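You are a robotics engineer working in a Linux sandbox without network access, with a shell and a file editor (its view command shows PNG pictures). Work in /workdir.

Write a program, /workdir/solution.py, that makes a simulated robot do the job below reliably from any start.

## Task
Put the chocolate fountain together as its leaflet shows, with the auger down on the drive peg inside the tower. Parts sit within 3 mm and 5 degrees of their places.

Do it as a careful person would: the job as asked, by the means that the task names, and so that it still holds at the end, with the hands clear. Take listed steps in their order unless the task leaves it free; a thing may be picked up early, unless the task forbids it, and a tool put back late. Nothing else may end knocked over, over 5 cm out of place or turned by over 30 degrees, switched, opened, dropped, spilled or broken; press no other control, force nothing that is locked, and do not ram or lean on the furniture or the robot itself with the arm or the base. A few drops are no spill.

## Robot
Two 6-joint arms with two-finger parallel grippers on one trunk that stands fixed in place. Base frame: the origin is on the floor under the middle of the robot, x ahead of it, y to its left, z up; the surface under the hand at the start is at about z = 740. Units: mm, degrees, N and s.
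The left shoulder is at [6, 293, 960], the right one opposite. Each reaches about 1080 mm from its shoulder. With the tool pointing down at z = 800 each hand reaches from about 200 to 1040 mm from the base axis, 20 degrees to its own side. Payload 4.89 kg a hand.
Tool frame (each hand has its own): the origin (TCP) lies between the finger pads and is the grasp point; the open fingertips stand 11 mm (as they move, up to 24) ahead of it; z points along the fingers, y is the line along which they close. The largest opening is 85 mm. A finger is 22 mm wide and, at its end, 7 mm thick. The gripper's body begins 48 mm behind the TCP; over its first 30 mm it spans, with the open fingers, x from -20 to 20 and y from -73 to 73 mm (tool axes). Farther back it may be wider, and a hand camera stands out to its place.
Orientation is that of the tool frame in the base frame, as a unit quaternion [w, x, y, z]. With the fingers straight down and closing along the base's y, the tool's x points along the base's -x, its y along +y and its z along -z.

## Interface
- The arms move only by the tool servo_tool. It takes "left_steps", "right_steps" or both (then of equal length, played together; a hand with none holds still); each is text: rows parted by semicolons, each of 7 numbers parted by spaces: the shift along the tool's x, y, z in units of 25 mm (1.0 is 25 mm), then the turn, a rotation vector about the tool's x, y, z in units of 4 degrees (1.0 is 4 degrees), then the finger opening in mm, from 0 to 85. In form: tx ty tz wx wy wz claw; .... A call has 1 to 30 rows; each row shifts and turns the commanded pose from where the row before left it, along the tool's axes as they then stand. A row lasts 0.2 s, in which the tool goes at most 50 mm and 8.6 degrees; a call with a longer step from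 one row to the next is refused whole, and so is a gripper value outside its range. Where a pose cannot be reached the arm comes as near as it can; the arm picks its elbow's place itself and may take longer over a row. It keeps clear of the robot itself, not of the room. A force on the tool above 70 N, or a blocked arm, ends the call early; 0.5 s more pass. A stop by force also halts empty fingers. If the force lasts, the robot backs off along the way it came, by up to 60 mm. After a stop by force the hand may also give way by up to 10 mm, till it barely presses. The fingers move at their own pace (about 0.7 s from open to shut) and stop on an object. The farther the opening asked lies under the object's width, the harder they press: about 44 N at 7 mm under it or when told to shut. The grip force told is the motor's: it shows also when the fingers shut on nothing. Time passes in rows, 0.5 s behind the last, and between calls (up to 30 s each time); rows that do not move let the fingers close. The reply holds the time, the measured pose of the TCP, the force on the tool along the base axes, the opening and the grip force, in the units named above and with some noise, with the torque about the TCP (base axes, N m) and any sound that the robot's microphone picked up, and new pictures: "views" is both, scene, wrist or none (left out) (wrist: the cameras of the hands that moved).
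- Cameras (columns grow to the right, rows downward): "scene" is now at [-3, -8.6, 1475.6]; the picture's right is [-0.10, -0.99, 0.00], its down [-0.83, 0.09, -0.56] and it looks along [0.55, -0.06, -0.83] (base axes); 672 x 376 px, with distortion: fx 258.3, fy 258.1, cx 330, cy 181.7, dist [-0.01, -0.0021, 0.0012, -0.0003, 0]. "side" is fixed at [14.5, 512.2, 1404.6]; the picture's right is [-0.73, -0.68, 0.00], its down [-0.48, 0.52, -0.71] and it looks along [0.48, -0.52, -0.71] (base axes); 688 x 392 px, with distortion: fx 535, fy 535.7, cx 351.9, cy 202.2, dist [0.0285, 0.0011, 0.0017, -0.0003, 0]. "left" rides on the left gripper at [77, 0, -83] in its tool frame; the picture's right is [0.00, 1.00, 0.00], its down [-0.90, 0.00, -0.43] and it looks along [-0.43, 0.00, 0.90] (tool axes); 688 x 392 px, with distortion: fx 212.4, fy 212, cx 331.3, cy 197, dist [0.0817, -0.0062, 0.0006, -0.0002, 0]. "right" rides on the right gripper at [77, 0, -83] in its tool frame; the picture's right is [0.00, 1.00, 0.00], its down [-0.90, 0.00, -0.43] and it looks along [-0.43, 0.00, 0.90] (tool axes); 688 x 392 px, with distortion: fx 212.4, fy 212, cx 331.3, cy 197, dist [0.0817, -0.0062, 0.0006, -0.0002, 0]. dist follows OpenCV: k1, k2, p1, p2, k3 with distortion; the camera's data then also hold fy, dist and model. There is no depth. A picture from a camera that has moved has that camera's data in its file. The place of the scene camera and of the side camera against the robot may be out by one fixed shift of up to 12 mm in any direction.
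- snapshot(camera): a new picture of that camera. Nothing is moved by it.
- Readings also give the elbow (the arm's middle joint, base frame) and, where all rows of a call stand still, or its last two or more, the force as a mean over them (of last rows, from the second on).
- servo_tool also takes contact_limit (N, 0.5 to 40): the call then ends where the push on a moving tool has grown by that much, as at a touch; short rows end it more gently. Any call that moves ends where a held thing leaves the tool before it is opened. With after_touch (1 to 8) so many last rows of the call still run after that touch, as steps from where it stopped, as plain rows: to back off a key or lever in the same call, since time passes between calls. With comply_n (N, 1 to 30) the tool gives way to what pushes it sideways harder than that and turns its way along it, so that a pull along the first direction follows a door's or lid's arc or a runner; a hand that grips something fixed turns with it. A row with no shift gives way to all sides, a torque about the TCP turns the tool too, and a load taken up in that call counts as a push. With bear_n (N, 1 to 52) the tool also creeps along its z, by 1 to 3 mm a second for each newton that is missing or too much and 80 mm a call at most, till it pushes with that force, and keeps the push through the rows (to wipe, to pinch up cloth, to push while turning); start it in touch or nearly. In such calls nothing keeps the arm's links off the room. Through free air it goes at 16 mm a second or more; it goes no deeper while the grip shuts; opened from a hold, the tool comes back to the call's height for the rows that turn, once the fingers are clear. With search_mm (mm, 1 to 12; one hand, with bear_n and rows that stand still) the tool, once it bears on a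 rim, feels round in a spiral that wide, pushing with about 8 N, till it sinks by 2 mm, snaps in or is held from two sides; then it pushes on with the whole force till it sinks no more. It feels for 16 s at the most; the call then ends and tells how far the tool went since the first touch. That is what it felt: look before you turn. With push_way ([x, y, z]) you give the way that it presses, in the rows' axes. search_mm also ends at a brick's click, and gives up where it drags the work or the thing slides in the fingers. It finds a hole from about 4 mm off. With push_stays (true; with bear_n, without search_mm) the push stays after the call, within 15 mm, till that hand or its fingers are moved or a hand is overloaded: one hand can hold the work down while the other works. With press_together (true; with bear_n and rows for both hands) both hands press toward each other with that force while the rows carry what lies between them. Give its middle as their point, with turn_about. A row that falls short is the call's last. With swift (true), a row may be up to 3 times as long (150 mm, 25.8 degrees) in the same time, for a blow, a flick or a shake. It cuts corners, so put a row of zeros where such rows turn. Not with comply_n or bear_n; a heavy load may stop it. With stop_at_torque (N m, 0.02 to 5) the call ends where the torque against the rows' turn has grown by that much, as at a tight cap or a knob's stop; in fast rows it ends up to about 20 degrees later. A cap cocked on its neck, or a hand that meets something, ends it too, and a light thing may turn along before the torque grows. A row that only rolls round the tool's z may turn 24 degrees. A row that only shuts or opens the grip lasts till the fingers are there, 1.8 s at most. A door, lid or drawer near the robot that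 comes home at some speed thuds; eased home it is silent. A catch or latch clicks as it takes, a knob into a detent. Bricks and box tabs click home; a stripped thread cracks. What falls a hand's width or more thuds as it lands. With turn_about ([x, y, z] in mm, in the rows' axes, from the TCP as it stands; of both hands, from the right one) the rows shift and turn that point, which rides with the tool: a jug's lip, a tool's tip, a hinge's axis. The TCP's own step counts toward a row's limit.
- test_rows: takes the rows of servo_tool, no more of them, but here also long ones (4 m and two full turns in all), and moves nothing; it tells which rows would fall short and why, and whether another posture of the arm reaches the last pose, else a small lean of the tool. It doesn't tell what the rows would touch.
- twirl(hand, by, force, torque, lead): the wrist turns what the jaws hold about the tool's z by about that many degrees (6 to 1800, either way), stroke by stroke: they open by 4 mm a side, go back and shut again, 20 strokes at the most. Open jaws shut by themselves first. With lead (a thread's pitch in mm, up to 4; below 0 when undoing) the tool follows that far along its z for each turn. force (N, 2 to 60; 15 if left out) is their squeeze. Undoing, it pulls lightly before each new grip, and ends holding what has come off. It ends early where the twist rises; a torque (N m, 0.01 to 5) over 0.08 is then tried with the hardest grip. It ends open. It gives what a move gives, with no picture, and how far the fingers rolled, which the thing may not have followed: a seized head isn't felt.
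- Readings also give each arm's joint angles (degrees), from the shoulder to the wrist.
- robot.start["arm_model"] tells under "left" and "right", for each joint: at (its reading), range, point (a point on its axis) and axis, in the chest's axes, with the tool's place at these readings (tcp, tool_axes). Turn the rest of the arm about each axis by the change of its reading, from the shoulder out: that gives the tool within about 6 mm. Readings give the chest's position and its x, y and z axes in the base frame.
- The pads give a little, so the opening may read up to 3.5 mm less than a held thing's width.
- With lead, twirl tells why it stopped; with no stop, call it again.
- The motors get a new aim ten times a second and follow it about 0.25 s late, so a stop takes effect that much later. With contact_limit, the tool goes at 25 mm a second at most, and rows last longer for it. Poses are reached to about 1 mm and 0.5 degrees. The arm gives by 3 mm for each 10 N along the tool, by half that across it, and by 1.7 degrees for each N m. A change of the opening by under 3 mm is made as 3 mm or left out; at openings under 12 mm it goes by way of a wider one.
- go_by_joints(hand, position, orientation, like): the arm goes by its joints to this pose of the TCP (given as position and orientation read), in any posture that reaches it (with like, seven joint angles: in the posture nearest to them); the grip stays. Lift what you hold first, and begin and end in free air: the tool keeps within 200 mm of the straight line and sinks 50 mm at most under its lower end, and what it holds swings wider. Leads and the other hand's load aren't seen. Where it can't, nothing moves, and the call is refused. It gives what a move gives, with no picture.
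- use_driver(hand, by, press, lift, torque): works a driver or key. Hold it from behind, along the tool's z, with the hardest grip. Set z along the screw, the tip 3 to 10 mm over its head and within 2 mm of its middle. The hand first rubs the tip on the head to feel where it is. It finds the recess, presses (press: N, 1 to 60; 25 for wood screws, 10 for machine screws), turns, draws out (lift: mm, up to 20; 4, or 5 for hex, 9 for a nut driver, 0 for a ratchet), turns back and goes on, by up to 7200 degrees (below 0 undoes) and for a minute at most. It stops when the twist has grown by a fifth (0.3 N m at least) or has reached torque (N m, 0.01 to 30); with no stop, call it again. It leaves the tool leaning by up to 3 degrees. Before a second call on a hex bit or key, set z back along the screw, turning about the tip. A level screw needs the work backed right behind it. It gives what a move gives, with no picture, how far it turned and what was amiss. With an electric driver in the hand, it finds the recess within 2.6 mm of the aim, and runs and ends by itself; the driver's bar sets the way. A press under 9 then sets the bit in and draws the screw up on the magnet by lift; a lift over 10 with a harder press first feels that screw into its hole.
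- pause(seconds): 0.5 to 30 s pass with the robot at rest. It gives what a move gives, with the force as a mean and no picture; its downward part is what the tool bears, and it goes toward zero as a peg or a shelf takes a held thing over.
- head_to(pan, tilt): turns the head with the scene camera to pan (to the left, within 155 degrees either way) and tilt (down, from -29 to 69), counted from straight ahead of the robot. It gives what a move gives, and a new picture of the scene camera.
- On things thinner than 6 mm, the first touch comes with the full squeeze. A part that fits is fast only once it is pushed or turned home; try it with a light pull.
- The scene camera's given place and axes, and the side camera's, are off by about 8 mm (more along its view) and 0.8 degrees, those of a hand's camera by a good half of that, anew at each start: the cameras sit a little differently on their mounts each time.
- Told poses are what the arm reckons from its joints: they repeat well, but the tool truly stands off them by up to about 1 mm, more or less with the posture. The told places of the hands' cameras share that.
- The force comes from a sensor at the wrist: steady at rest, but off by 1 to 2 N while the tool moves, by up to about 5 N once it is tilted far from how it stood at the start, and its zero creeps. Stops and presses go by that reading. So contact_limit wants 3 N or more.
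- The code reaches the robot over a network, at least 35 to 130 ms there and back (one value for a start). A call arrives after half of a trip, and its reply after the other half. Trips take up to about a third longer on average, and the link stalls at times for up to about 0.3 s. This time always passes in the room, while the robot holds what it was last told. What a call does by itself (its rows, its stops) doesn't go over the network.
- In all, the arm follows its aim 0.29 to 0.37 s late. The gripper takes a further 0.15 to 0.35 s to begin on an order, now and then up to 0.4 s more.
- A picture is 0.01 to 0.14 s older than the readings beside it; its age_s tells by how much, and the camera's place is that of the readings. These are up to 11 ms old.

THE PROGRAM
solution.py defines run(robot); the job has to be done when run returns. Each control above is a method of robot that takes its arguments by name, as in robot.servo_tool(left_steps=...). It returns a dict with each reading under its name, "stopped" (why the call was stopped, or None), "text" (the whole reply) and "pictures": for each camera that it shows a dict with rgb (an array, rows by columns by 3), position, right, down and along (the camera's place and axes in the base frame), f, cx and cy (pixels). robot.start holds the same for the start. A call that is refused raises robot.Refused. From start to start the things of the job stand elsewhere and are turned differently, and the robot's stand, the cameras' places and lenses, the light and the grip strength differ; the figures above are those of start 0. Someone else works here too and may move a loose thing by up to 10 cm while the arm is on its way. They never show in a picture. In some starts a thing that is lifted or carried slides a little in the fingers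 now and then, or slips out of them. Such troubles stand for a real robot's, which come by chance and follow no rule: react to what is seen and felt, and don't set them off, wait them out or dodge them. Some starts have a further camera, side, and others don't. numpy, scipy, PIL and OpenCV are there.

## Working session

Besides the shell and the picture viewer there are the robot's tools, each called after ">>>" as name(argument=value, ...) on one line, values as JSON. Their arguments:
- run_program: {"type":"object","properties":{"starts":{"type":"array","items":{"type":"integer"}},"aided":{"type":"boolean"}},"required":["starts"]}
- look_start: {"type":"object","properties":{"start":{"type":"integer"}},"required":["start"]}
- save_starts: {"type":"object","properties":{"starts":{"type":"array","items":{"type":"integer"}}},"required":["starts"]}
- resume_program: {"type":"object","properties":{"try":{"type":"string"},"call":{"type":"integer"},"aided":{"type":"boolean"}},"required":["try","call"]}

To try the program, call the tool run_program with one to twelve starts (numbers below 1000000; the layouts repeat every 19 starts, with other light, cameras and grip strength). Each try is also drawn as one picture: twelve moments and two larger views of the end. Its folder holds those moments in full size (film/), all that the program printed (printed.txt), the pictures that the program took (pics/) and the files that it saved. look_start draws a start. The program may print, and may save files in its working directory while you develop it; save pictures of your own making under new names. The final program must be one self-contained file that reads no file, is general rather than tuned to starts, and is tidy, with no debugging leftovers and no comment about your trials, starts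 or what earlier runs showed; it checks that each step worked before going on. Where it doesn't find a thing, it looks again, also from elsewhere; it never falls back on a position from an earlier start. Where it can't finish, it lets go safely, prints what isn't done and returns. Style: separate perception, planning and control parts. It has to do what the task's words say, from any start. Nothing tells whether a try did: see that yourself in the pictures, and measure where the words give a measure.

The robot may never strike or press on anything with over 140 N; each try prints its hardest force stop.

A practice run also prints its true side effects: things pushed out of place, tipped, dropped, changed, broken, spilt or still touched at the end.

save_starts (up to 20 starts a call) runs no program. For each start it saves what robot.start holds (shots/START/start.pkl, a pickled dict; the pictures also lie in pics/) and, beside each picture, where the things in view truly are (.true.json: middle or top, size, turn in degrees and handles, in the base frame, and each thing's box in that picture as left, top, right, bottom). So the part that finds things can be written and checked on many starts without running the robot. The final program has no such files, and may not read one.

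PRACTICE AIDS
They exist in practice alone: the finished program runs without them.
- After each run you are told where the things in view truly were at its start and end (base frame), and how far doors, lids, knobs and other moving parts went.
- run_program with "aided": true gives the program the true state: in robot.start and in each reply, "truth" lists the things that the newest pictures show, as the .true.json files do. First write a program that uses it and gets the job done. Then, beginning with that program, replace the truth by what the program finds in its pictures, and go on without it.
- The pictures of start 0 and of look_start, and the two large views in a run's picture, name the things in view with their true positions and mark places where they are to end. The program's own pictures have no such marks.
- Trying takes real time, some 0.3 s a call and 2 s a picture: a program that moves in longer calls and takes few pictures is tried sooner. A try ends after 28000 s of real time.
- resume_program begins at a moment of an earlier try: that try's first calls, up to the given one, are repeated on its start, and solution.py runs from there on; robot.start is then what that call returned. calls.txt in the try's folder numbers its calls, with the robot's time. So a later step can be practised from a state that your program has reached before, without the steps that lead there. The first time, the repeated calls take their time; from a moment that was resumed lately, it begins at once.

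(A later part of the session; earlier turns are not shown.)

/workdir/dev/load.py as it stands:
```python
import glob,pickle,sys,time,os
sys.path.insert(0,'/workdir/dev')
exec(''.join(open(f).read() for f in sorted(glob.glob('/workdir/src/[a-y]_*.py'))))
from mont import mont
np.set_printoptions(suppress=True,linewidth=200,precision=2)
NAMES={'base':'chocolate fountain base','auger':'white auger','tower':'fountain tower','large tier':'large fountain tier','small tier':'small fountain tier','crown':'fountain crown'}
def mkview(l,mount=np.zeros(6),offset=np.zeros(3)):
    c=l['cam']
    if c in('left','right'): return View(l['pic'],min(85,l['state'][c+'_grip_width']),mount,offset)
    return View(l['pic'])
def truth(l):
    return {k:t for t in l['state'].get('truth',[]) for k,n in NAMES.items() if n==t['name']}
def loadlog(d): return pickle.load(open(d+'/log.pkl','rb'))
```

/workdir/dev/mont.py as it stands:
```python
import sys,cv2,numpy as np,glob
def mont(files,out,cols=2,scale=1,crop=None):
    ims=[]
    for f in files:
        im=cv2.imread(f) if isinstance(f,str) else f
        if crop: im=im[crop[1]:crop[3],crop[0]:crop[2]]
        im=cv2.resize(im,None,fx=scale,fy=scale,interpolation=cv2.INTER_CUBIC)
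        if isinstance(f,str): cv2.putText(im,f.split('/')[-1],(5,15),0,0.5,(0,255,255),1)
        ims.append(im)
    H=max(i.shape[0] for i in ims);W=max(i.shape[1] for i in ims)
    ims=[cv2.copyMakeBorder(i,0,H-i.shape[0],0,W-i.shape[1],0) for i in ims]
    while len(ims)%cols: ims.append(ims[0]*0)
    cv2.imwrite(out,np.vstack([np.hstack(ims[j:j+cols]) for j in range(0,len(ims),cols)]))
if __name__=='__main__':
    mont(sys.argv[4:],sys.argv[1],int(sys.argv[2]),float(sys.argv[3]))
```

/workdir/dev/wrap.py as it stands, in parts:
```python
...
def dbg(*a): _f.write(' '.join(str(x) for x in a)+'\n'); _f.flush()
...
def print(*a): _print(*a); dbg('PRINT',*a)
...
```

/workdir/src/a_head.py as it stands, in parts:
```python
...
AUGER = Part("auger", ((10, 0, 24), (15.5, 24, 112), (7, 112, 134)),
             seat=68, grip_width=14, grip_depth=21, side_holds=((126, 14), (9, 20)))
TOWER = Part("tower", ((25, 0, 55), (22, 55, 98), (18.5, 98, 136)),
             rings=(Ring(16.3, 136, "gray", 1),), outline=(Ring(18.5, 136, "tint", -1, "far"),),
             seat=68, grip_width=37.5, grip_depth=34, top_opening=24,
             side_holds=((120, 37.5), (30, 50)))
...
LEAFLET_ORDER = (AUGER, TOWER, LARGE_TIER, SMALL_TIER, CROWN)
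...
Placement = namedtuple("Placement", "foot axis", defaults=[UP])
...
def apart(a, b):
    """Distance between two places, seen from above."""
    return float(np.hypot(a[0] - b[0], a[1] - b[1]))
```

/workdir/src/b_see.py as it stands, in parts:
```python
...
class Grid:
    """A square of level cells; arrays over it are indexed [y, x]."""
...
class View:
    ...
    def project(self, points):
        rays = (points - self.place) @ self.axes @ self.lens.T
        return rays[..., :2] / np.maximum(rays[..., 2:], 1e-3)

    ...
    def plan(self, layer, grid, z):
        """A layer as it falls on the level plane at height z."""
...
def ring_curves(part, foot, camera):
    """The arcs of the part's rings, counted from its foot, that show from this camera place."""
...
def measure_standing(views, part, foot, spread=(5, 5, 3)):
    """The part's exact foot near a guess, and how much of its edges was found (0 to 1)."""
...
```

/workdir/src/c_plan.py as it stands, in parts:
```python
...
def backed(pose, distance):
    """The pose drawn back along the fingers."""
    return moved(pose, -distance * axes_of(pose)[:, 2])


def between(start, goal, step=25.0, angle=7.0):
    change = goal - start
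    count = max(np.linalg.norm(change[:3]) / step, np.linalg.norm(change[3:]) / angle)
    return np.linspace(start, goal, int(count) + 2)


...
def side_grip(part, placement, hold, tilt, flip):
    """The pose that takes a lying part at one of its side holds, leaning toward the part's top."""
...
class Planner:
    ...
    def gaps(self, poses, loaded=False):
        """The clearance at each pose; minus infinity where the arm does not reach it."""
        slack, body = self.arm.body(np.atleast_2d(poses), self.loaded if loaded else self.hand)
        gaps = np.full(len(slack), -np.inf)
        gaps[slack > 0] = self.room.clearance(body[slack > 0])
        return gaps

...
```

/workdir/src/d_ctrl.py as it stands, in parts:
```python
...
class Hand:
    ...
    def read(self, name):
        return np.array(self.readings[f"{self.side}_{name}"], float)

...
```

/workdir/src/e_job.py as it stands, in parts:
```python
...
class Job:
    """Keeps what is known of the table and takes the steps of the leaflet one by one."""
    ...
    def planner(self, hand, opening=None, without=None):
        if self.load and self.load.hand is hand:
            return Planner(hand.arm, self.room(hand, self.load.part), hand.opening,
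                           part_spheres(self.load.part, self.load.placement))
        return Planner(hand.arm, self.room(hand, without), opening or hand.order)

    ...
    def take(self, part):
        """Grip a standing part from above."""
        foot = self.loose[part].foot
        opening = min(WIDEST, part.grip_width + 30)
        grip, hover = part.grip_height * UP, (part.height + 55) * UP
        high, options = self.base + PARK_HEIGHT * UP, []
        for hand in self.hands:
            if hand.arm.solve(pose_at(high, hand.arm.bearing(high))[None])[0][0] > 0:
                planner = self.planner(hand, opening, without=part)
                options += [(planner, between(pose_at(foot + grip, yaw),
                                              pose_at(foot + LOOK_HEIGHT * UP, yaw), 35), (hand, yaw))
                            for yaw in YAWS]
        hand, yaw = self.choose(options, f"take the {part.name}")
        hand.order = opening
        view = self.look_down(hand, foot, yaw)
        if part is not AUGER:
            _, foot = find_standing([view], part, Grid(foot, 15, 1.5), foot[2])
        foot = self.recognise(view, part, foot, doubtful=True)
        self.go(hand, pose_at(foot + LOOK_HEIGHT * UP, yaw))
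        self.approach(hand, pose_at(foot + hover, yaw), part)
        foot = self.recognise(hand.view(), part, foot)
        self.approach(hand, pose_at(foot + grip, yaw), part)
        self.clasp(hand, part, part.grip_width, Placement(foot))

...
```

```bash
cd /workdir && cat > dev/d.sh <<'EOF'
#!/bin/sh
grep -v 'sweep/\|calibrate/\|pic #\|park/\|table_edges' /workdir/runs/$1/dbg.txt | sed 's/fit\///; s/go_to_first/gtf/; s/{.contact_limit.: /{cl /' | cut -c1-${2:-175}
EOF
chmod +x dev/d.sh; dev/d.sh 010_start0 | head -90; echo; dev/d.sh 010_start1 | sed -n 1,60p
```

```text
    find_standing (base) -> (0.67,[477.  21. 740.])
    find_standing (base) -> (0.70,[468.  12. 740.])
    find_standing (base) -> (0.72,[470.  12. 740.])
    calibrate_mount ([470.  12. 740.]) -> ([466.93  12.93 740.17],0.99,[-1.31  0.1  -5.16 -0.1   0.11  0.3 ])
    find_standing (base) -> (0.75,[468.93  12.93 740.17])
    calibrate_mount ([468.93  12.93 740.17]) -> ([469.15  12.68 739.69],0.99,[-1.06  1.27  0.74 -0.21  0.04 -0.11])
    measure_standing (bowl,[466.93  12.93 740.17]) -> ([467.    13.14 740.21],0.95)
    find_standing (large tier) -> (0.91,[370.93 242.93 740.17])
    find_standing (small tier) -> (0.88,[ 402.93 -201.07  740.17])
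    find_standing (tower) -> (0.70,[ 636.93 -243.07  740.17])
    find_standing (crown) -> (0.87,[634.93 -59.07 740.17])
    find_standing (auger) -> (0.80,[476.93 174.93 740.17])
STATE [466.93  12.93 740.17] 286.9258117675781 -572.0652465820312 {'large tier': (array([370.93, 242.93, 740.17]), array([0., 0., 1.])), 'small tier': (array([ 402.93, -201.07
71 t 108.8 take/look_down/gtf/follow l  [551.6, 155.1, 930.4] w 44.0 F [0.2, 0.9, 0.2]    
    measure_standing (auger,[476.93 174.93 740.17]) -> ([480.65 171.65 738.9 ],1.00)
74 t 111.8 take/go/follow l  [480.4, 172.5, 931.2] w 44.0 F [0.4, 0.2, -0.3]    
75 t 112.7 take/approach/feel l {cl 5.0} [480.6, 171.4, 930.1] w 44.0 F [0.2, 0.0, 0.4] [0.02, 0.03, 0.01]   
76 t 114.0 take/approach/settle l  [480.5, 171.5, 928.8] w 44.0 F [0.4, 0.3, 0.3]    
    measure_standing (auger,[480.65 171.65 740.17]) -> ([480.51 171.76 742.74],0.93)
79 t 118.3 take/approach/feel l {cl 5.0} [480.7, 171.3, 876.9] w 44.0 F [-0.4, 0.6, 0.5] [-0.08, -0.05, 0.0]   
80 t 120.2 take/clasp/grip l  [480.8, 171.7, 877.1] w 13.6 F [0.2, 0.6, 0.6]    
81 t 122.7 bring_over/go/follow l  [481.1, 170.5, 1025.5] w 0.0 F [-0.2, 0.5, -0.2]   stopped in row 9 (left hand): the held thing left the tool;  
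PRINT Looking again: stopped in row 9 (left hand): the held thing left the tool; the commanded pose is now the measured one
82 t 124.0 withdraw/grip l  [481.0, 170.5, 1025.7] w 0.0 F [0.3, 0.2, -0.1]    
84 t 128.1 withdraw/grip r  [524.2, -396.8, 1079.8] w 85.2 F [0.4, 0.8, -0.2]    
    measure_standing (bowl,[466.93  12.93 740.17]) -> ([466.75  13.09 741.69],1.00)
    find_standing (large tier) -> (0.90,[370.93 242.93 740.17])
    find_standing (small tier) -> (0.90,[ 400.93 -201.07  740.17])
    find_standing (tower) -> (0.78,[ 636.93 -243.07  740.17])
    find_standing (crown) -> (0.85,[634.93 -59.07 740.17])
    find_standing (auger) -> (0.77,[480.93 172.93 740.17])
STATE [466.93  12.93 740.17] 286.9258117675781 -572.0652465820312 {'large tier': (array([370.93, 242.93, 740.17]), array([0., 0., 1.])), 'small tier': (array([ 400.93, -201.07
118 t 179.7 take/look_down/gtf/follow l  [554.3, 152.0, 930.5] w 44.4 F [0.0, 1.1, 0.4]    
    measure_standing (auger,[480.93 172.93 740.17]) -> ([481.47 171.04 739.28],1.00)
121 t 182.7 take/go/follow l  [482.0, 171.4, 931.2] w 44.4 F [0.4, 0.5, 0.6]    
122 t 183.6 take/approach/feel l {cl 5.0} [480.9, 171.3, 930.2] w 44.4 F [-0.1, 0.6, 0.4] [-0.08, -0.02, 0.01]   
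123 t 184.9 take/approach/settle l  [481.8, 170.2, 929.1] w 44.4 F [-0.1, 0.5, 0.3]    
    measure_standing (auger,[481.47 171.04 740.17]) -> ([481.21 170.94 742.76],0.94)
126 t 189.3 take/approach/feel l {cl 5.0} [480.6, 172.7, 876.8] w 44.4 F [0.4, 0.6, 0.8] [-0.07, 0.05, 0.02]   
127 t 190.6 take/approach/settle l  [481.1, 170.3, 878.0] w 44.4 F [0.1, 0.3, -0.2]    
128 t 192.5 take/clasp/grip l  [481.1, 170.3, 878.1] w 13.6 F [-0.1, 0.6, -0.1]    
129 t 197.6 bring_over/go/follow l  [467.6, 13.0, 1041.2] w 0.0 F [0.2, 0.9, 0.7]   stopped in row 22 (left hand): the held thing left the tool; 
PRINT Looking again: stopped in row 22 (left hand): the held thing left the tool; the commanded pose is now the measured one
130 t 198.9 withdraw/grip l  [467.3, 13.8, 1040.8] w 0.0 F [0.0, 0.8, 0.6]    
132 t 203.8 withdraw/grip r  [520.9, -397.8, 1078.8] w 85.2 F [0.0, 0.4, -0.3]    
    measure_standing (bowl,[466.93  12.93 740.17]) -> ([467.32  11.84 742.14],1.00)
    find_standing (large tier) -> (0.89,[370.93 242.93 740.17])
    find_standing (small tier) -> (0.89,[ 400.93 -201.07  740.17])
    find_standing (tower) -> (0.68,[ 638.93 -243.07  740.17])
    find_standing (crown) -> (0.82,[634.93 -59.07 740.17])
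    find_standing (auger) -> (0.35,[526.93 482.93 740.17])
    find_lying (auger,arr) -> ((0.49,([412.93 509.93 754.67],[-0. -1.  0.])),(0.48,([716.18  -0.64 754.67],[ 0.13 -0.99  0.  ])),(0.47,([696.18 129.36 754.67],[ 0.13 -0.99  0.
STATE [466.93  12.93 740.17] 286.9258117675781 -572.0652465820312 {'large tier': (array([370.93, 242.93, 740.17]), array([0., 0., 1.])), 'small tier': (array([ 400.93, -201.07
PRINT Looking again: the auger was not found
166 t 252.8 withdraw/grip l  [519.0, 452.7, 1082.4] w 84.8 F [0.1, 0.9, -0.1]    
168 t 255.4 withdraw/grip r  [520.5, -397.1, 1078.7] w 85.2 F [-0.2, 0.9, 0.2]    
    measure_standing (bowl,[466.93  12.93 740.17]) -> ([466.98  12.67 741.72],1.00)
    find_standing (large tier) -> (0.89,[370.93 242.93 740.17])
    find_standing (small tier) -> (0.89,[ 400.93 -201.07  740.17])
    find_standing (tower) -> (0.69,[ 636.93 -243.07  740.17])
    find_standing (crown) -> (0.85,[634.93 -59.07 740.17])
    find_standing (auger) -> (0.29,[724.93 532.93 740.17])
    find_lying (auger,arr) -> ((0.51,([696.18 127.36 754.67],[ 0.13 -0.99  0.  ])),(0.50,([716.18 -10.64 754.67],[ 0.13 -0.99  0.  ])),(0.49,([412.93 507.93 754.67],[-0. -1.  
STATE [466.93  12.93 740.17] 286.9258117675781 -572.0652465820312 {'large tier': (array([370.93, 242.93, 740.17]), array([0., 0., 1.])), 'small tier': (array([ 400.93, -201.07
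PRINT Looking again: lying

    find_standing (base) -> (0.55,[570. -51. 740.])
    find_standing (base) -> (0.69,[576. -63. 740.])
    find_standing (base) -> (0.66,[578. -59. 740.])
    calibrate_mount ([578. -59. 740.]) -> ([579.59 -56.96 739.91],0.99,[ 4.48  0.24  6.07 -0.22  0.09 -0.4 ])
    find_standing (base) -> (0.75,[583.59 -56.96 739.91])
    calibrate_mount ([583.59 -56.96 739.91]) -> ([582.29 -55.88 739.91],0.99,[-0.15 -0.23 -4.13 -0.38 -0.17  0.04])
    measure_standing (bowl,[579.59 -56.96 739.91]) -> ([579.69 -56.97 739.93],1.00)
    find_standing (large tier) -> (0.89,[535.59 229.04 739.91])
    find_standing (small tier) -> (0.88,[ 647.59 -358.96  739.91])
    find_standing (tower) -> (0.72,[733.59 -96.96 739.91])
    find_standing (crown) -> (0.90,[ 519.59 -212.96  739.91])
    find_standing (auger) -> (0.90,[755.59  11.04 739.91])
STATE [579.59 -56.96 739.91] 439.5948181152344 -626.9606323242188 {'large tier': (array([535.59, 229.04, 739.91]), array([0., 0., 1.])), 'small tier': (array([ 647.59, -358.96
71 t 110.2 take/look_down/gtf/follow l  [796.1, -54.1, 930.6] w 44.5 F [-0.1, 0.4, -0.1]    
    measure_standing (auger,[755.59  11.04 739.91]) -> ([758.37   9.38 738.47],0.98)
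74 t 114.1 take/go/follow l  [758.2, 9.7, 930.4] w 44.5 F [0.3, -0.1, -0.4]    
75 t 115.0 take/approach/feel l {cl 5.0} [758.4, 9.2, 929.4] w 44.5 F [0.0, -0.2, 0.0] [0.06, -0.01, -0.01]   
    measure_standing (auger,[758.37   9.38 739.91]) -> ([758.67  10.12 741.4 ],0.87)
78 t 119.5 take/approach/feel l {cl 5.0} [759.1, 10.1, 876.7] w 44.5 F [-0.1, -0.1, -0.4] [0.02, 0.01, 0.0]   
79 t 121.5 take/clasp/grip l  [759.1, 10.1, 876.6] w 14.0 F [-0.2, 0.0, -0.1]    
80 t 127.4 bring_over/go/follow l  [580.1, -58.0, 1002.8] w 14.0 F [-0.4, -0.3, -0.3]    
    measure_standing (bowl,[579.59 -56.96 739.91]) -> ([579.98 -57.39 740.88],1.00)
83 t 132.2 lower/feel l {cl 5.0} [580.3, -57.7, 944.7] w 14.0 F [-0.2, -0.3, 0.2] [0.06, -0.05, -0.02]  stopped in row 13 (left hand): the force on the tool changed 
84 t 134.2 let_go/grip l  [580.3, -57.7, 944.8] w 36.4 F [-0.2, -0.3, 0.2]    
85 t 136.0 w/feel_top/follow l  [580.5, -57.7, 1000.6] w 36.4 F [0.0, -0.1, -0.7]    
86 t 137.9 w/feel_top/grip l  [580.5, -57.8, 1000.6] w 0.0 F [0.1, -0.2, -0.9]    
87 t 139.3 w/feel_top/settle l  [579.3, -56.6, 1000.6] w 0.0 F [0.2, -0.4, -0.4]    
88 t 140.7 w/feel_top/settle l  [579.3, -56.7, 1000.6] w 0.0 F [-0.1, -0.4, -0.6]    
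89 t 142.2 w/feel_top/feel l {cl 4} [579.4, -57.1, 981.5] w 0.0 F [-0.2, -0.5, 0.1] [0.12, -0.01, 0.0]   
90 t 145.1 w/feel_top/feel l {cl 4} [579.9, -57.5, 965.6] w 0.0 F [-0.4, 0.1, 1.4] [0.03, -0.04, -0.02]  stopped in row 12 (left hand): the force on the tool changed 
91 t 146.5 w/feel_top/follow l  [579.6, -56.6, 981.1] w 0.0 F [0.1, -0.2, -0.8]    
RESULT feel_top (.,auger,4) -0.23
92 t 147.8 rise/follow l  [579.3, -56.9, 999.2] w 0.0 F [-0.2, 0.0, -0.8]    
94 t 155.5 take/look_down/gtf/follow r  [803.6, -57.6, 930.6] w 68.4 F [0.0, -0.5, -0.1]    
    find_standing (tower) -> (0.41,[739.59 -89.46 739.91])
    measure_standing (tower,[739.59 -89.46 739.91]) -> ([740.8  -92.44 744.5 ],0.28)
PRINT Looking again: the tower is not where it was seen
97 t 158.2 withdraw/grip l  [519.7, 382.7, 1080.1] w 85.1 F [-0.6, -0.7, -0.2]    
99 t 161.5 withdraw/grip r  [803.4, -57.6, 931.0] w 85.1 F [0.7, -0.7, -0.3]    
100 t 163.5 withdraw/rise/follow r  [804.2, -57.6, 999.2] w 85.1 F [0.1, 0.5, -0.1]    
    measure_standing (bowl,[579.59 -56.96 739.91]) -> ([579.35 -56.4  741.23],1.00)
    find_standing (large tier) -> (0.90,[535.59 229.04 739.91])
    find_standing (small tier) -> (0.88,[ 647.59 -358.96  739.91])
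    find_standing (tower) -> (0.32,[559.59 349.04 739.91])
    find_lying (tower,arr) -> ((0.47,([869.59 363.04 763.91],[0. 1. 0.])),(0.46,([679.59 323.04 763.91],[0. 1. 0.])),(0.44,([567.59 449.04 763.91],[-0. -1.  0.])))
    find_standing (crown) -> (0.82,[ 519.59 -214.96  739.91])
STATE [579.59 -56.96 739.91] 439.5948181152344 -621.9606323242188 {'large tier': (array([535.59, 229.04, 739.91]), array([0., 0., 1.])), 'small tier': (array([ 647.59, -358.96
PRINT Looking again: the tower was not found
134 t 216.0 withdraw/grip l  [516.8, 382.8, 1078.5] w 85.1 F [-0.1, -0.3, -0.4]    
136 t 218.7 withdraw/grip r  [524.1, -465.9, 1080.0] w 85.1 F [0.1, 0.1, -0.5]    
    measure_standing (bowl,[579.59 -56.96 739.91]) -> ([579.87 -57.87 742.01],1.00)
    find_standing (large tier) -> (0.90,[535.59 229.04 739.91])
    find_standing (small tier) -> (0.89,[ 645.59 -358.96  739.91])
    find_standing (tower) -> (0.72,[733.59 -96.96 739.91])
    find_standing (crown) -> (0.78,[ 519.59 -214.96  739.91])
STATE [579.59 -56.96 739.91] 439.5948181152344 -626.9606323242188 {'large tier': (array([535.59, 229.04, 739.91]), array([0., 0., 1.])), 'small tier': (array([ 645.59, -358.96
170 t 267.6 take/look_down/gtf/follow r  [802.5, -56.4, 930.9] w 68.4 F [0.6, -1.2, -0.1]    
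    find_standing (tower) -> (0.42,[741.09 -92.46 739.91])
    measure_standing (tower,[741.09 -92.46 739.91]) -> ([740.43 -92.12 740.65],0.29)
PRINT Looking again: the tower is not where it was seen
```

View /workdir/runs/010_start0/film.png

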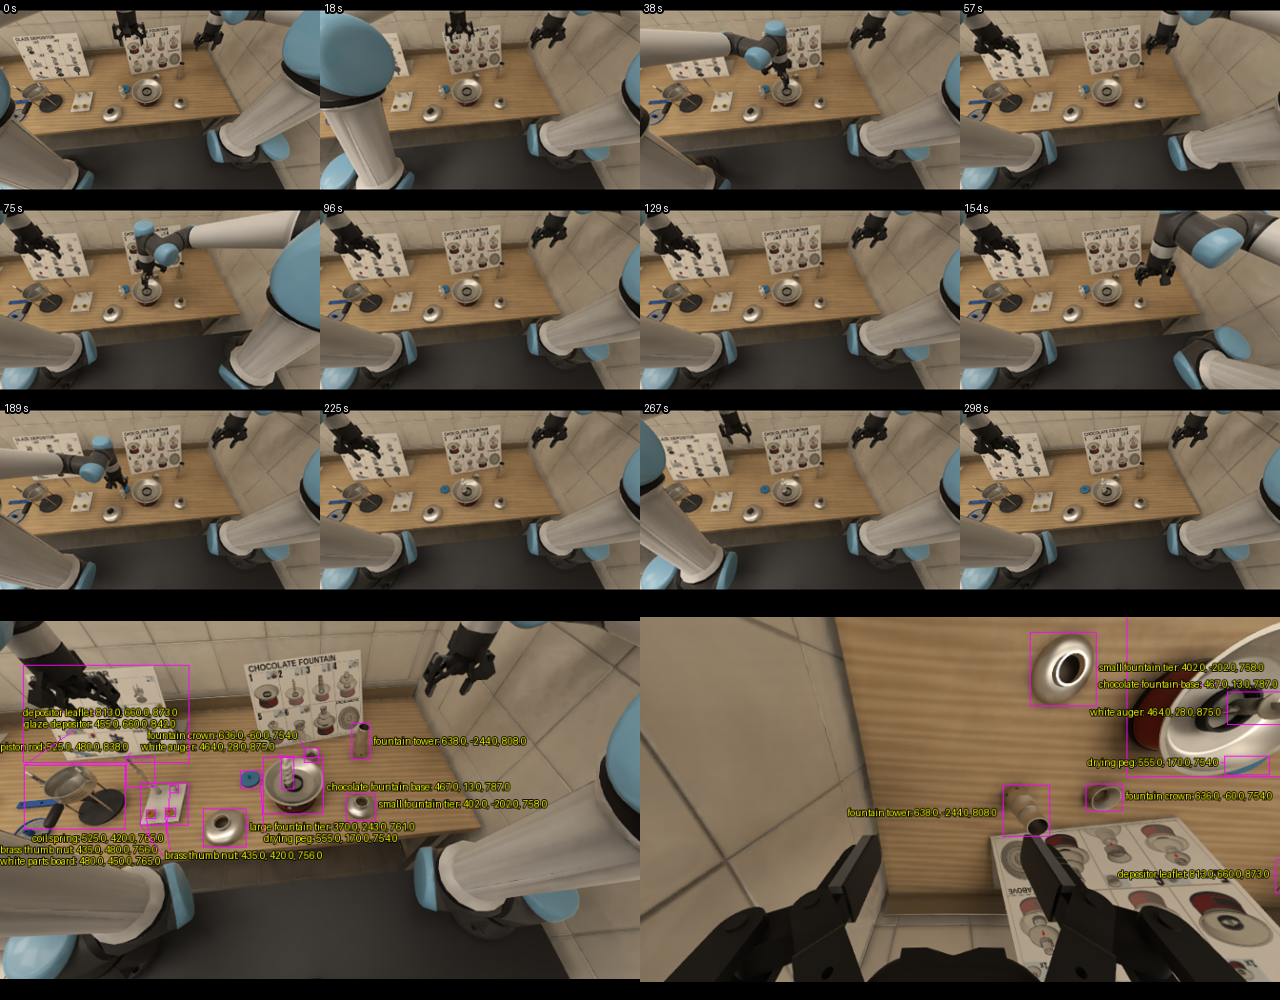

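```bash
cd /workdir && grep -n -A1 -B1 'find_standing (tower) -> (0.4' runs/010_start1/dbg.txt | cut -c1-120 | head; cat > /tmp/h4.py <<'EOF'
exec(open('/workdir/dev/load.py').read())
L=loadlog('runs/010_start1')
idx=[i for i,l in enumerate(L) if 'look_down' in l['tag']]; print(idx)
st=pickle.load(open(sorted(glob.glob('runs/010_start1/state*'))[0],'rb'))
i=idx[1]; v=mkview(L[i],*st['mounts'][1])
g=np.array([733.6,-97,739.9])
print(measure_standing([v],TOWER,g))
im=np.clip(np.dstack([v.layers['gray']*128]*3),0,255).astype(np.uint8)
for p in v.project(g+ring_curves(TOWER,g,v.place)[0].points): cv2.circle(im,(int(p[0]+.5),int(p[1]+.5)),1,(0,0,255),-1)
cv2.imwrite('/tmp/h1.png',np.vstack([im,L[i]['pic']['rgb'][:,:,::-1]]))
EOF
python /tmp/h4.py; grep -l 'left the tool' runs/*/dbg.txt runs/*/printed.txt runs/*/calls.txt; grep -h -B2 -A1 'left the tool' runs/00[67]*/dbg.txt | cut -c1-220
```

```text
89-    pic #29
90:    find_standing (tower) -> (0.41,[739.59 -89.46 739.91])
91-    measure_standing (tower,[739.59 -89.46 739.91]) -> ([740.8  -92.44 744.5 ],0.28)
--
163-    pic #50
164:    find_standing (tower) -> (0.42,[741.09 -92.46 739.91])
165-    measure_standing (tower,[741.09 -92.46 739.91]) -> ([740.43 -92.12 740.65],0.29)
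--
197-    find_standing (small tier) -> (0.88,[ 647.59 -358.96  739.91])
198:    find_standing (tower) -> (0.40,[573.59 363.04 739.91])
[26, 29, 50, 71, 92]
(array([734.33, -97.04, 739.15]), np.float64(1.0))
runs/010_start0/dbg.txt
runs/006_start3/printed.txt
runs/006_start4/printed.txt
runs/006_start6/printed.txt
runs/010_start0/printed.txt
```

View /tmp/h1.png

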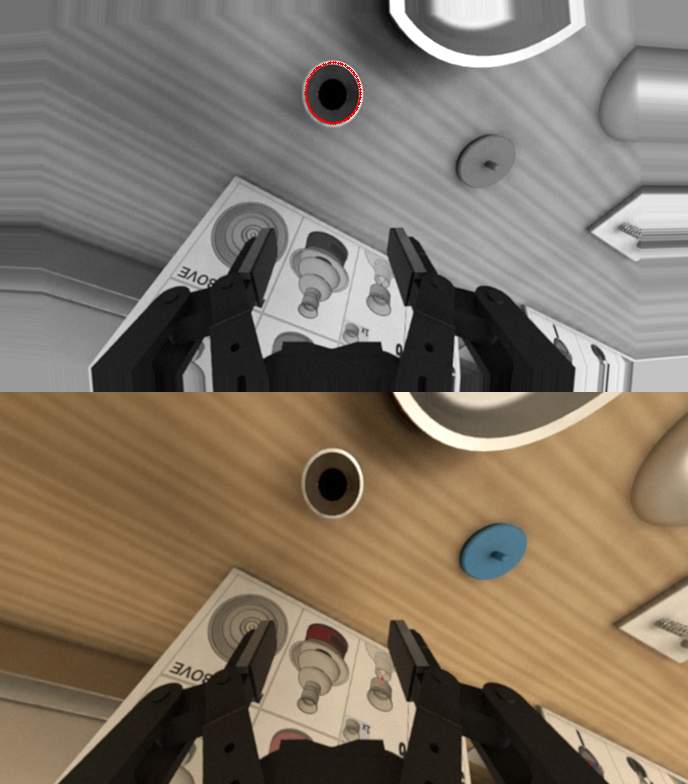

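```bash
cd /workdir && sed -i 's/Grid(foot, 15, 1.5), foot\[2\])/Grid(foot, part.radius + 25, 1.5), foot[2])/' src/e_job.py; for s in 3 4 6; do echo == $s; grep -B3 -A4 'left the tool' runs/006_start$s/printed.txt | cut -c1-230; done; grep -n 'def \|slip' runs/006_start3/solution.py | head -40
```

```text
== 3
go left [523. 241. 790.] err [-1.4 -0.1 -0.8] [-0.23  0.23  0.46] w 80.0 t 115.4
grip 0 52.1 22.2 [-0.4, 0.1, 1.3]
large fountain tier shut ([523.0, 241.0, 761.0], -86.0, 0, [740.0, 782.0]) [521.5 240.9 789.3]
STOP stopped in row 5 (left hand): the held thing left the tool; the commanded pose is now the measured one
go left [ 523.   241.  1019.3] err [ -1.5  -0.3 -76.4] [-0.23  0.11 -0.11] w 34.4 t 118.9
MOVED brass thumb nut ([585.0, 480.0, 756.0], 90.0, 0, [750.0, 763.0]) ([585.0, 420.0, 756.0], 90.0, 0, [750.0, 763.0]) 118.9
MOVED brass thumb nut ([585.0, 420.0, 756.0], 90.0, 0, [750.0, 763.0]) ([585.0, 480.0, 756.0], 90.0, 0, [750.0, 763.0]) 118.9
   lifted rel [ -1.9   4.  181.9] ([523.0, 244.0, 761.0], -83.0, 0, [740.0, 782.0]) w 34.4 t 118.9
--
go right [ 624. -301.  784.] err [-0.4 -0.4 -0.2] [-0.11  0.11  0.  ] w 75.3 t 140.6
grip 0 45.6 22.7 [0.0, -1.0, -0.3]
small fountain tier shut ([624.0, -301.0, 758.0], -100.0, 0, [740.0, 776.0]) [ 623.5 -301.4  783.8]
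STOP stopped in row 6 (right hand): the held thing left the tool; the commanded pose is now the measured one
MOVED brass thumb nut ([585.0, 480.0, 756.0], 90.0, 0, [750.0, 763.0]) ([585.0, 420.0, 756.0], 90.0, 0, [750.0, 763.0]) 144.5
MOVED brass thumb nut ([585.0, 420.0, 756.0], 90.0, 0, [750.0, 763.0]) ([585.0, 480.0, 756.0], 90.0, 0, [750.0, 763.0]) 144.5
   lifted rel [ -1.2  -0.4 254.3] ([624.0, -302.0, 758.0], -106.0, 0, [740.0, 776.0]) w 11.2 t 144.5
go right [625.    0.  996.8] err [ 0.1 -0.1  0.2] [-0.11  0.34 -0.11] w 0.0 t 147.9
== 4
go left [822. -56. 868.] err [ 0.1 -0.1  0.1] [ 0.15 -0.21 -0.08] w 70.4 t 83.5
grip 0 37.5 43.9 [-0.3, 0.2, 0.6]
fountain tower shut ([822.0, -56.0, 808.0], 170.0, 0, [740.0, 876.0]) [822.2 -56.1 868.2]
STOP stopped in row 4 (left hand): the held thing left the tool; the commanded pose is now the measured one
go left [ 822.   -56.  1098.2] err [  -1.2    0.4 -154. ] [-0.39 -0.42 -0.08] w 0.0 t 86.8
   lifted rel [-1.000e-01  2.600e+00  1.352e+02] ([821.0, -54.0, 809.0], 166.0, 3, [739.0, 879.0]) w 0.0 t 86.8
LOST fountain tower
go left [ 820.8  -55.6 1060. ] err [  -1.5    0.  -106.1] [-0.46 -0.58 18.19] w 85.2 t 88.5
== 6
MOVED brass thumb nut ([435.0, 480.0, 756.0], 90.0, 0, [750.0, 763.0]) ([435.0, 420.0, 756.0], 90.0, 0, [750.0, 763.0]) 89.8
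MOVED brass thumb nut ([435.0, 420.0, 756.0], 90.0, 0, [750.0, 763.0]) ([435.0, 480.0, 756.0], 90.0, 0, [750.0, 763.0]) 89.8
   lifted rel [ -1.6  -0.8 199.7] ([529.0, -244.0, 900.0], 84.0, 0, [832.0, 968.0]) w 37.2 t 89.8
STOP stopped in row 1 (right hand): the held thing left the tool; the commanded pose is now the measured one
go right [ 441.    19.  1098.3] err [  83.9 -254.3    0.6] [0.   0.11 0.  ] w 9.2 t 90.5
go right [ 441.    19.  1081.3] err [-0.8  0.2 -0.2] [0.   0.11 0.  ] w 0.0 t 92.6
   settled [-0.6 -0.3  0. ] [0.11 0.11 0.  ]
MOVED brass thumb nut ([435.0, 480.0, 756.0], 90.0, 0, [750.0, 763.0]) ([435.0, 420.0, 756.0], 90.0, 0, [750.0, 763.0]) 94.2
4:def Rz(a): return Rot.from_euler('z',a,degrees=True).as_matrix()
5:def Ry(a): return Rot.from_euler('y',a,degrees=True).as_matrix()
6:def Rx(a): return Rot.from_euler('x',a,degrees=True).as_matrix()
7:def q2R(q): return Rot.from_quat([q[1],q[2],q[3],q[0]]).as_matrix()
9:    def __init__(s,robot):
11:    def pose(s,h): return np.array(s.last[h+'_position'],float),q2R(s.last[h+'_orientation'])
12:    def rows(s,h,p,R,grip,step=40,ang=7):
21:    def play(s,h,rows,**kw):
27:    def move(s,h,p,R,grip=None,step=40,ang=7,**kw):
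33:    def setgrip(s,h,g):
35:    def snap(s,c,tag=''):
40:def cam_pose(target,dist,yaw,pitch):
46:def tr(b,name):
49:def short(t): return None if t is None else (t['centre'],t['yaw'],t['tilt'],t['foot_top_z'])
51:    def __init__(s,robot):
53:    def go(s,h,p,R,grip=None,step=40,ang=7,say=False,**kw):
64:    def snap(s,c,tag=''):
68:def run(robot):
73:def main(b,robot):
75:    def upd():
91:    def job(name,ztcp,zseat,bottom_clear,open0):
96:        def plan():
118:        def rep(tag):
132:    def lost(h,name):
```

```bash
cd /workdir && for s in 5 13 15; do grep 'find_lying\|STATE\|calibrate_mount' runs/010_start$s/dbg.txt | cut -c1-260; done; cat >> dev/load.py <<'EOF'
PARTS={p.name:p for p in LEAFLET_ORDER}
def mkjob(run,start,k=0):
    st=pickle.load(open(sorted(glob.glob('/workdir/runs/%s/state*'%run),key=lambda f:int(f.split('state')[-1][:-4]))[k],'rb'))
    class R: pass
    r=R(); r.start=pickle.load(open('/workdir/shots/%d/start.pkl'%(start%19),'rb')); r.start.update(st['readings'])
    j=Job(r); j.base=st['base']; j.front=st['front']; j.wall=st['wall']; j.clutter=st['clutter']
    j.loose={PARTS[n]:Placement(*q) for n,q in st['loose'].items()}; j.fitted=[PARTS[n] for n in st['fitted']]
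    for h,(m,o) in zip(j.hands,st['mounts']): h.mount=m; h.offset=o
    return j
EOF
cat > /tmp/l1.py <<'EOF'
exec(open('/workdir/dev/load.py').read())
import matplotlib
for s in (5,13,15):
    j=mkjob('010_start%d'%s,s); pl=j.loose[AUGER]; print(s,pl,len(j.clutter))
    for hi,hold in enumerate(AUGER.side_holds):
      for hand in j.hands:
        P=j.planner(hand,hold[1]+16,without=AUGER)
        for flip in(1,-1):
            out=[]
            for tilt in ((55,45,35,25,15,5,0) if hi==0 else (0,-15,-30,-45,-55)):
                g=side_grip(AUGER,pl,hold,tilt,flip)
                out.append('%d:%5.1f/%5.1f'%(tilt,P.gaps(g)[0],P.gaps(between(backed(g,15),backed(g,70))).min()))
            print('  ',hold,hand.side,flip,' '.join(out))
EOF
sed -i '/import matplotlib/d' /tmp/l1.py; python /tmp/l1.py
```

```text
    calibrate_mount ([582. -31. 740.]) -> ([581.95 -29.59 739.24],0.98,[ 2.88  0.77 -1.62 -0.14  0.28  0.76])
    calibrate_mount ([577.95 -37.59 739.24]) -> ([582.32 -31.65 739.27],0.98,[ 4.26  1.63 10.3   0.26  0.92  0.08])
    find_lying (auger,arr) -> ((0.76,([723.1  165.63 753.74],[-0.79  0.61  0.  ])),(0.49,([511.95 459.41 753.74],[-0. -1.  0.])),(0.47,([759.2  260.84 753.74],[ 0.13 -0.99  0.  ])))
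STATE [581.95 -29.59 739.24] 391.9481201171875 -624.5880126953125 {'large tier': (array([549.95, 248.41, 739.24]), array([0., 0., 1.])), 'small tier': (array([ 511.95, -265.59,  739.24]), array([0., 0., 1.])), 'tower': (array([ 691.95, -193.59,  739.24]), arra
    calibrate_mount ([ 545. -166.  740.]) -> ([ 545.2  -164.04  738.63],0.99,[ 3.61  0.17  6.16 -0.68 -0.05 -0.13])
    calibrate_mount ([ 547.2  -160.04  738.63]) -> ([ 546.85 -164.28  739.28],1.00,[-2.55  1.08 -5.41 -0.5  -0.78 -0.79])
    find_lying (auger,arr) -> ((0.76,([561.22  92.46 753.13],[-0.87  0.5   0.  ])),(0.52,([894.2  355.96 753.13],[-1.  0.  0.])),(0.48,([463.2  286.96 753.13],[0. 1. 0.])))
STATE [ 545.2  -164.04  738.63] 340.19952392578125 -674.043212890625 {'large tier': (array([433.2 ,  59.96, 738.63]), array([0., 0., 1.])), 'small tier': (array([ 479.2 , -438.04,  738.63]), array([0., 0., 1.])), 'tower': (array([ 387.2 , -108.04,  738.63]), a
    calibrate_mount ([586. -59. 740.]) -> ([585.82 -60.79 739.49],0.98,[-3.63 -3.65 11.27 -0.47  0.65 -0.05])
    calibrate_mount ([589.82 -64.79 739.49]) -> ([586.91 -62.01 740.09],0.99,[ 1.82 -0.15 -3.19  0.21  0.21  0.31])
    find_lying (auger,arr) -> ((0.84,([557.8   70.71 753.99],[ 0.87 -0.5   0.  ])),(0.51,([413.82 456.21 753.99],[-0. -1.  0.])),(0.48,([895.82 392.21 753.99],[0. 1. 0.])))
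STATE [585.82 -60.79 739.49] 290.823486328125 -625.7913208007812 {'large tier': (array([371.82,  99.21, 739.49]), array([0., 0., 1.])), 'small tier': (array([ 451.82, -258.79,  739.49]), array([0., 0., 1.])), 'tower': (array([ 605.82, -212.79,  739.49]), array
5 Placement(foot=array([723.1 , 165.63, 753.74]), axis=array([-0.79,  0.61,  0.  ])) 4727
   (126, 14) left 1 55:-23.6/-22.2 45:-10.2/-13.1 35: -6.5/ -3.5 25: -3.5/ -2.4 15: -3.5/  0.5 5: -3.5/  1.6 0: -3.5/  2.3
   (126, 14) left -1 55:-23.6/-22.2 45:-10.2/-13.1 35: -6.5/ -9.6 25: -3.5/ -2.4 15: -3.5/  0.5 5: -3.5/  1.6 0: -3.5/  2.3
   (126, 14) right 1 55:-23.6/-22.2 45:-10.2/-13.1 35: -6.5/ -6.8 25: -3.5/-28.4 15: -3.5/  0.5 5: -3.5/  1.6 0: -3.5/  2.3
   (126, 14) right -1 55:-23.6/-22.2 45:-10.2/-13.1 35: -6.5/ -9.6 25: -3.5/-28.4 15: -3.5/  0.5 5: -3.5/  1.6 0: -3.5/  2.3
   (9, 20) left 1 0:-22.0/-22.0 -15:-43.7/-43.6 -30:-48.0/-48.0 -45:-48.0/ -inf -55: -inf/ -inf
   (9, 20) left -1 0: -9.2/ -9.2 -15:-43.7/-43.6 -30:-48.0/-48.0 -45:-48.0/ -inf -55: -inf/ -inf
   (9, 20) right 1 0:-22.0/-22.0 -15:-43.7/-43.5 -30: -inf/ -inf -45: -inf/ -inf -55: -inf/ -inf
   (9, 20) right -1 0: -9.2/ -9.2 -15:-43.7/-43.5 -30: -inf/ -inf -45: -inf/ -inf -55: -inf/ -inf
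13 Placement(foot=array([561.22,  92.46, 753.13]), axis=array([-0.87,  0.5 ,  0.  ])) 4321
   (126, 14) left 1 55: -inf/ -inf 45: -inf/ -inf 35:  4.5/ -inf 25: -inf/ 13.0 15: -inf/ -inf 5: -inf/ -inf 0: -inf/ -inf
   (126, 14) left -1 55: -inf/ -inf 45: -inf/ -inf 35:  4.5/ -inf 25:  4.4/ 13.0 15:  4.1/ 11.2 5:  4.7/  9.8 0:  5.3/  9.3
   (126, 14) right 1 55:  4.3/ 12.9 45:  4.5/ 15.1 35:  4.5/ 14.6 25:  4.4/ 13.0 15:  4.1/ 11.2 5:  4.7/  9.8 0:  5.3/  9.3
   (126, 14) right -1 55: -9.4/ -0.8 45:  4.5/ 15.1 35:  4.5/ 14.6 25:  4.4/ 13.0 15:  4.1/ 11.2 5:  4.7/  9.8 0:  5.3/  9.3
   (9, 20) left 1 0: -inf/ -inf -15: -inf/ -inf -30: -inf/ -inf -45: -inf/ -inf -55: -inf/ -inf
   (9, 20) left -1 0:  5.7/ 20.7 -15:  4.4/ 17.4 -30:-10.3/ -9.9 -45:-25.0/-48.0 -55:-40.8/-48.0
   (9, 20) right 1 0:  1.7/ 16.6 -15:  3.2/  9.9 -30:-10.3/ -9.9 -45:-25.0/-48.0 -55:-36.7/-48.0
   (9, 20) right -1 0:  5.7/ 20.7 -15:  4.4/ 17.4 -30:-10.3/ -9.9 -45:-25.0/-48.0 -55:-36.7/-48.0
15 Placement(foot=array([557.8 ,  70.71, 753.99]), axis=array([ 0.87, -0.5 ,  0.  ])) 4870
   (126, 14) left 1 55: -inf/ -inf 45: -inf/ -inf 35:-48.0/ -inf 25:-46.5/-48.0 15:-27.9/-25.8 5:-20.0/-17.0 0:-20.0/-17.0
   (126, 14) left -1 55: -inf/ -inf 45: -inf/ -inf 35: -inf/ -inf 25: -inf/ -inf 15: -inf/ -inf 5: -inf/ -inf 0: -inf/ -inf
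   (126, 14) right 1 55:-48.0/ -inf 45:-44.0/-48.0 35:-48.0/-48.0 25:-46.5/-48.0 15:-27.9/-25.8 5:-20.0/-17.0 0:-20.0/-17.0
   (126, 14) right -1 55:-48.0/ -inf 45:-44.0/-48.0 35:-48.0/-48.0 25:-46.5/-48.0 15:-27.9/-25.8 5:-22.0/-22.0 0:-20.0/-19.7
   (9, 20) left 1 0:-15.1/-13.2 -15:  0.1/  3.6 -30: -5.9/ -1.3 -45:-26.8/-21.5 -55:-18.3/-17.0
   (9, 20) left -1 0: -inf/ -inf -15: -inf/ -inf -30: -inf/ -inf -45: -inf/ -inf -55: -inf/ -inf
   (9, 20) right 1 0:-15.1/-13.2 -15:  0.1/  3.6 -30: -5.9/ -1.3 -45:-25.0/-14.5 -55:-18.3/-17.0
   (9, 20) right -1 0:-15.1/-13.2 -15:  0.1/  3.6 -30: -5.9/ -1.3 -45:-25.0/-14.5 -55:-18.3/-17.0
```

```bash
cd /workdir && cat > /tmp/l2.py <<'EOF'
exec(open('/workdir/dev/load.py').read())
rows=[]
for s in (5,15):
    j=mkjob('010_start%d'%s,s); pl=j.loose[AUGER]; L=loadlog('runs/010_start%d'%s)
    mid=pl.foot+67*pl.axis; g=Grid(mid,280,1)
    vs=[mkview(l,j.hands[l['cam']=='right'].mount) for l in L[4:] if l['cam'] in('left','right') and 'sweep' in l['tag']]
    v=min(vs,key=lambda v:apart(v.place,mid))
    im=np.clip(np.dstack([v.plan('gray',g,754)*110]*3),0,255).astype(np.uint8)
    px=lambda p:tuple(int(x) for x in (np.array(p[:2])-g.corner))
    for x,y,t in j.clutter: cv2.circle(im,px((x,y)),2,(255,int(min(255,(t-740)*2)),0) if t-740>25 else (0,0,255),-1)
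    cv2.circle(im,px(j.base),94,(0,255,255),1); cv2.circle(im,px(j.base),76,(0,255,255),1)
    for p,q in j.loose.items():
        if p is AUGER: cv2.line(im,px(q.foot),px(q.foot+134*q.axis),(0,255,0),1); cv2.circle(im,px(q.foot),4,(0,255,0),1)
        else: cv2.circle(im,px(q.foot),int(p.radius),(0,255,255),1)
    rows.append(im[::-1])
cv2.imwrite('/tmp/h1.png',np.hstack(rows))
EOF
python /tmp/l2.py
```

```text
(no output)
```

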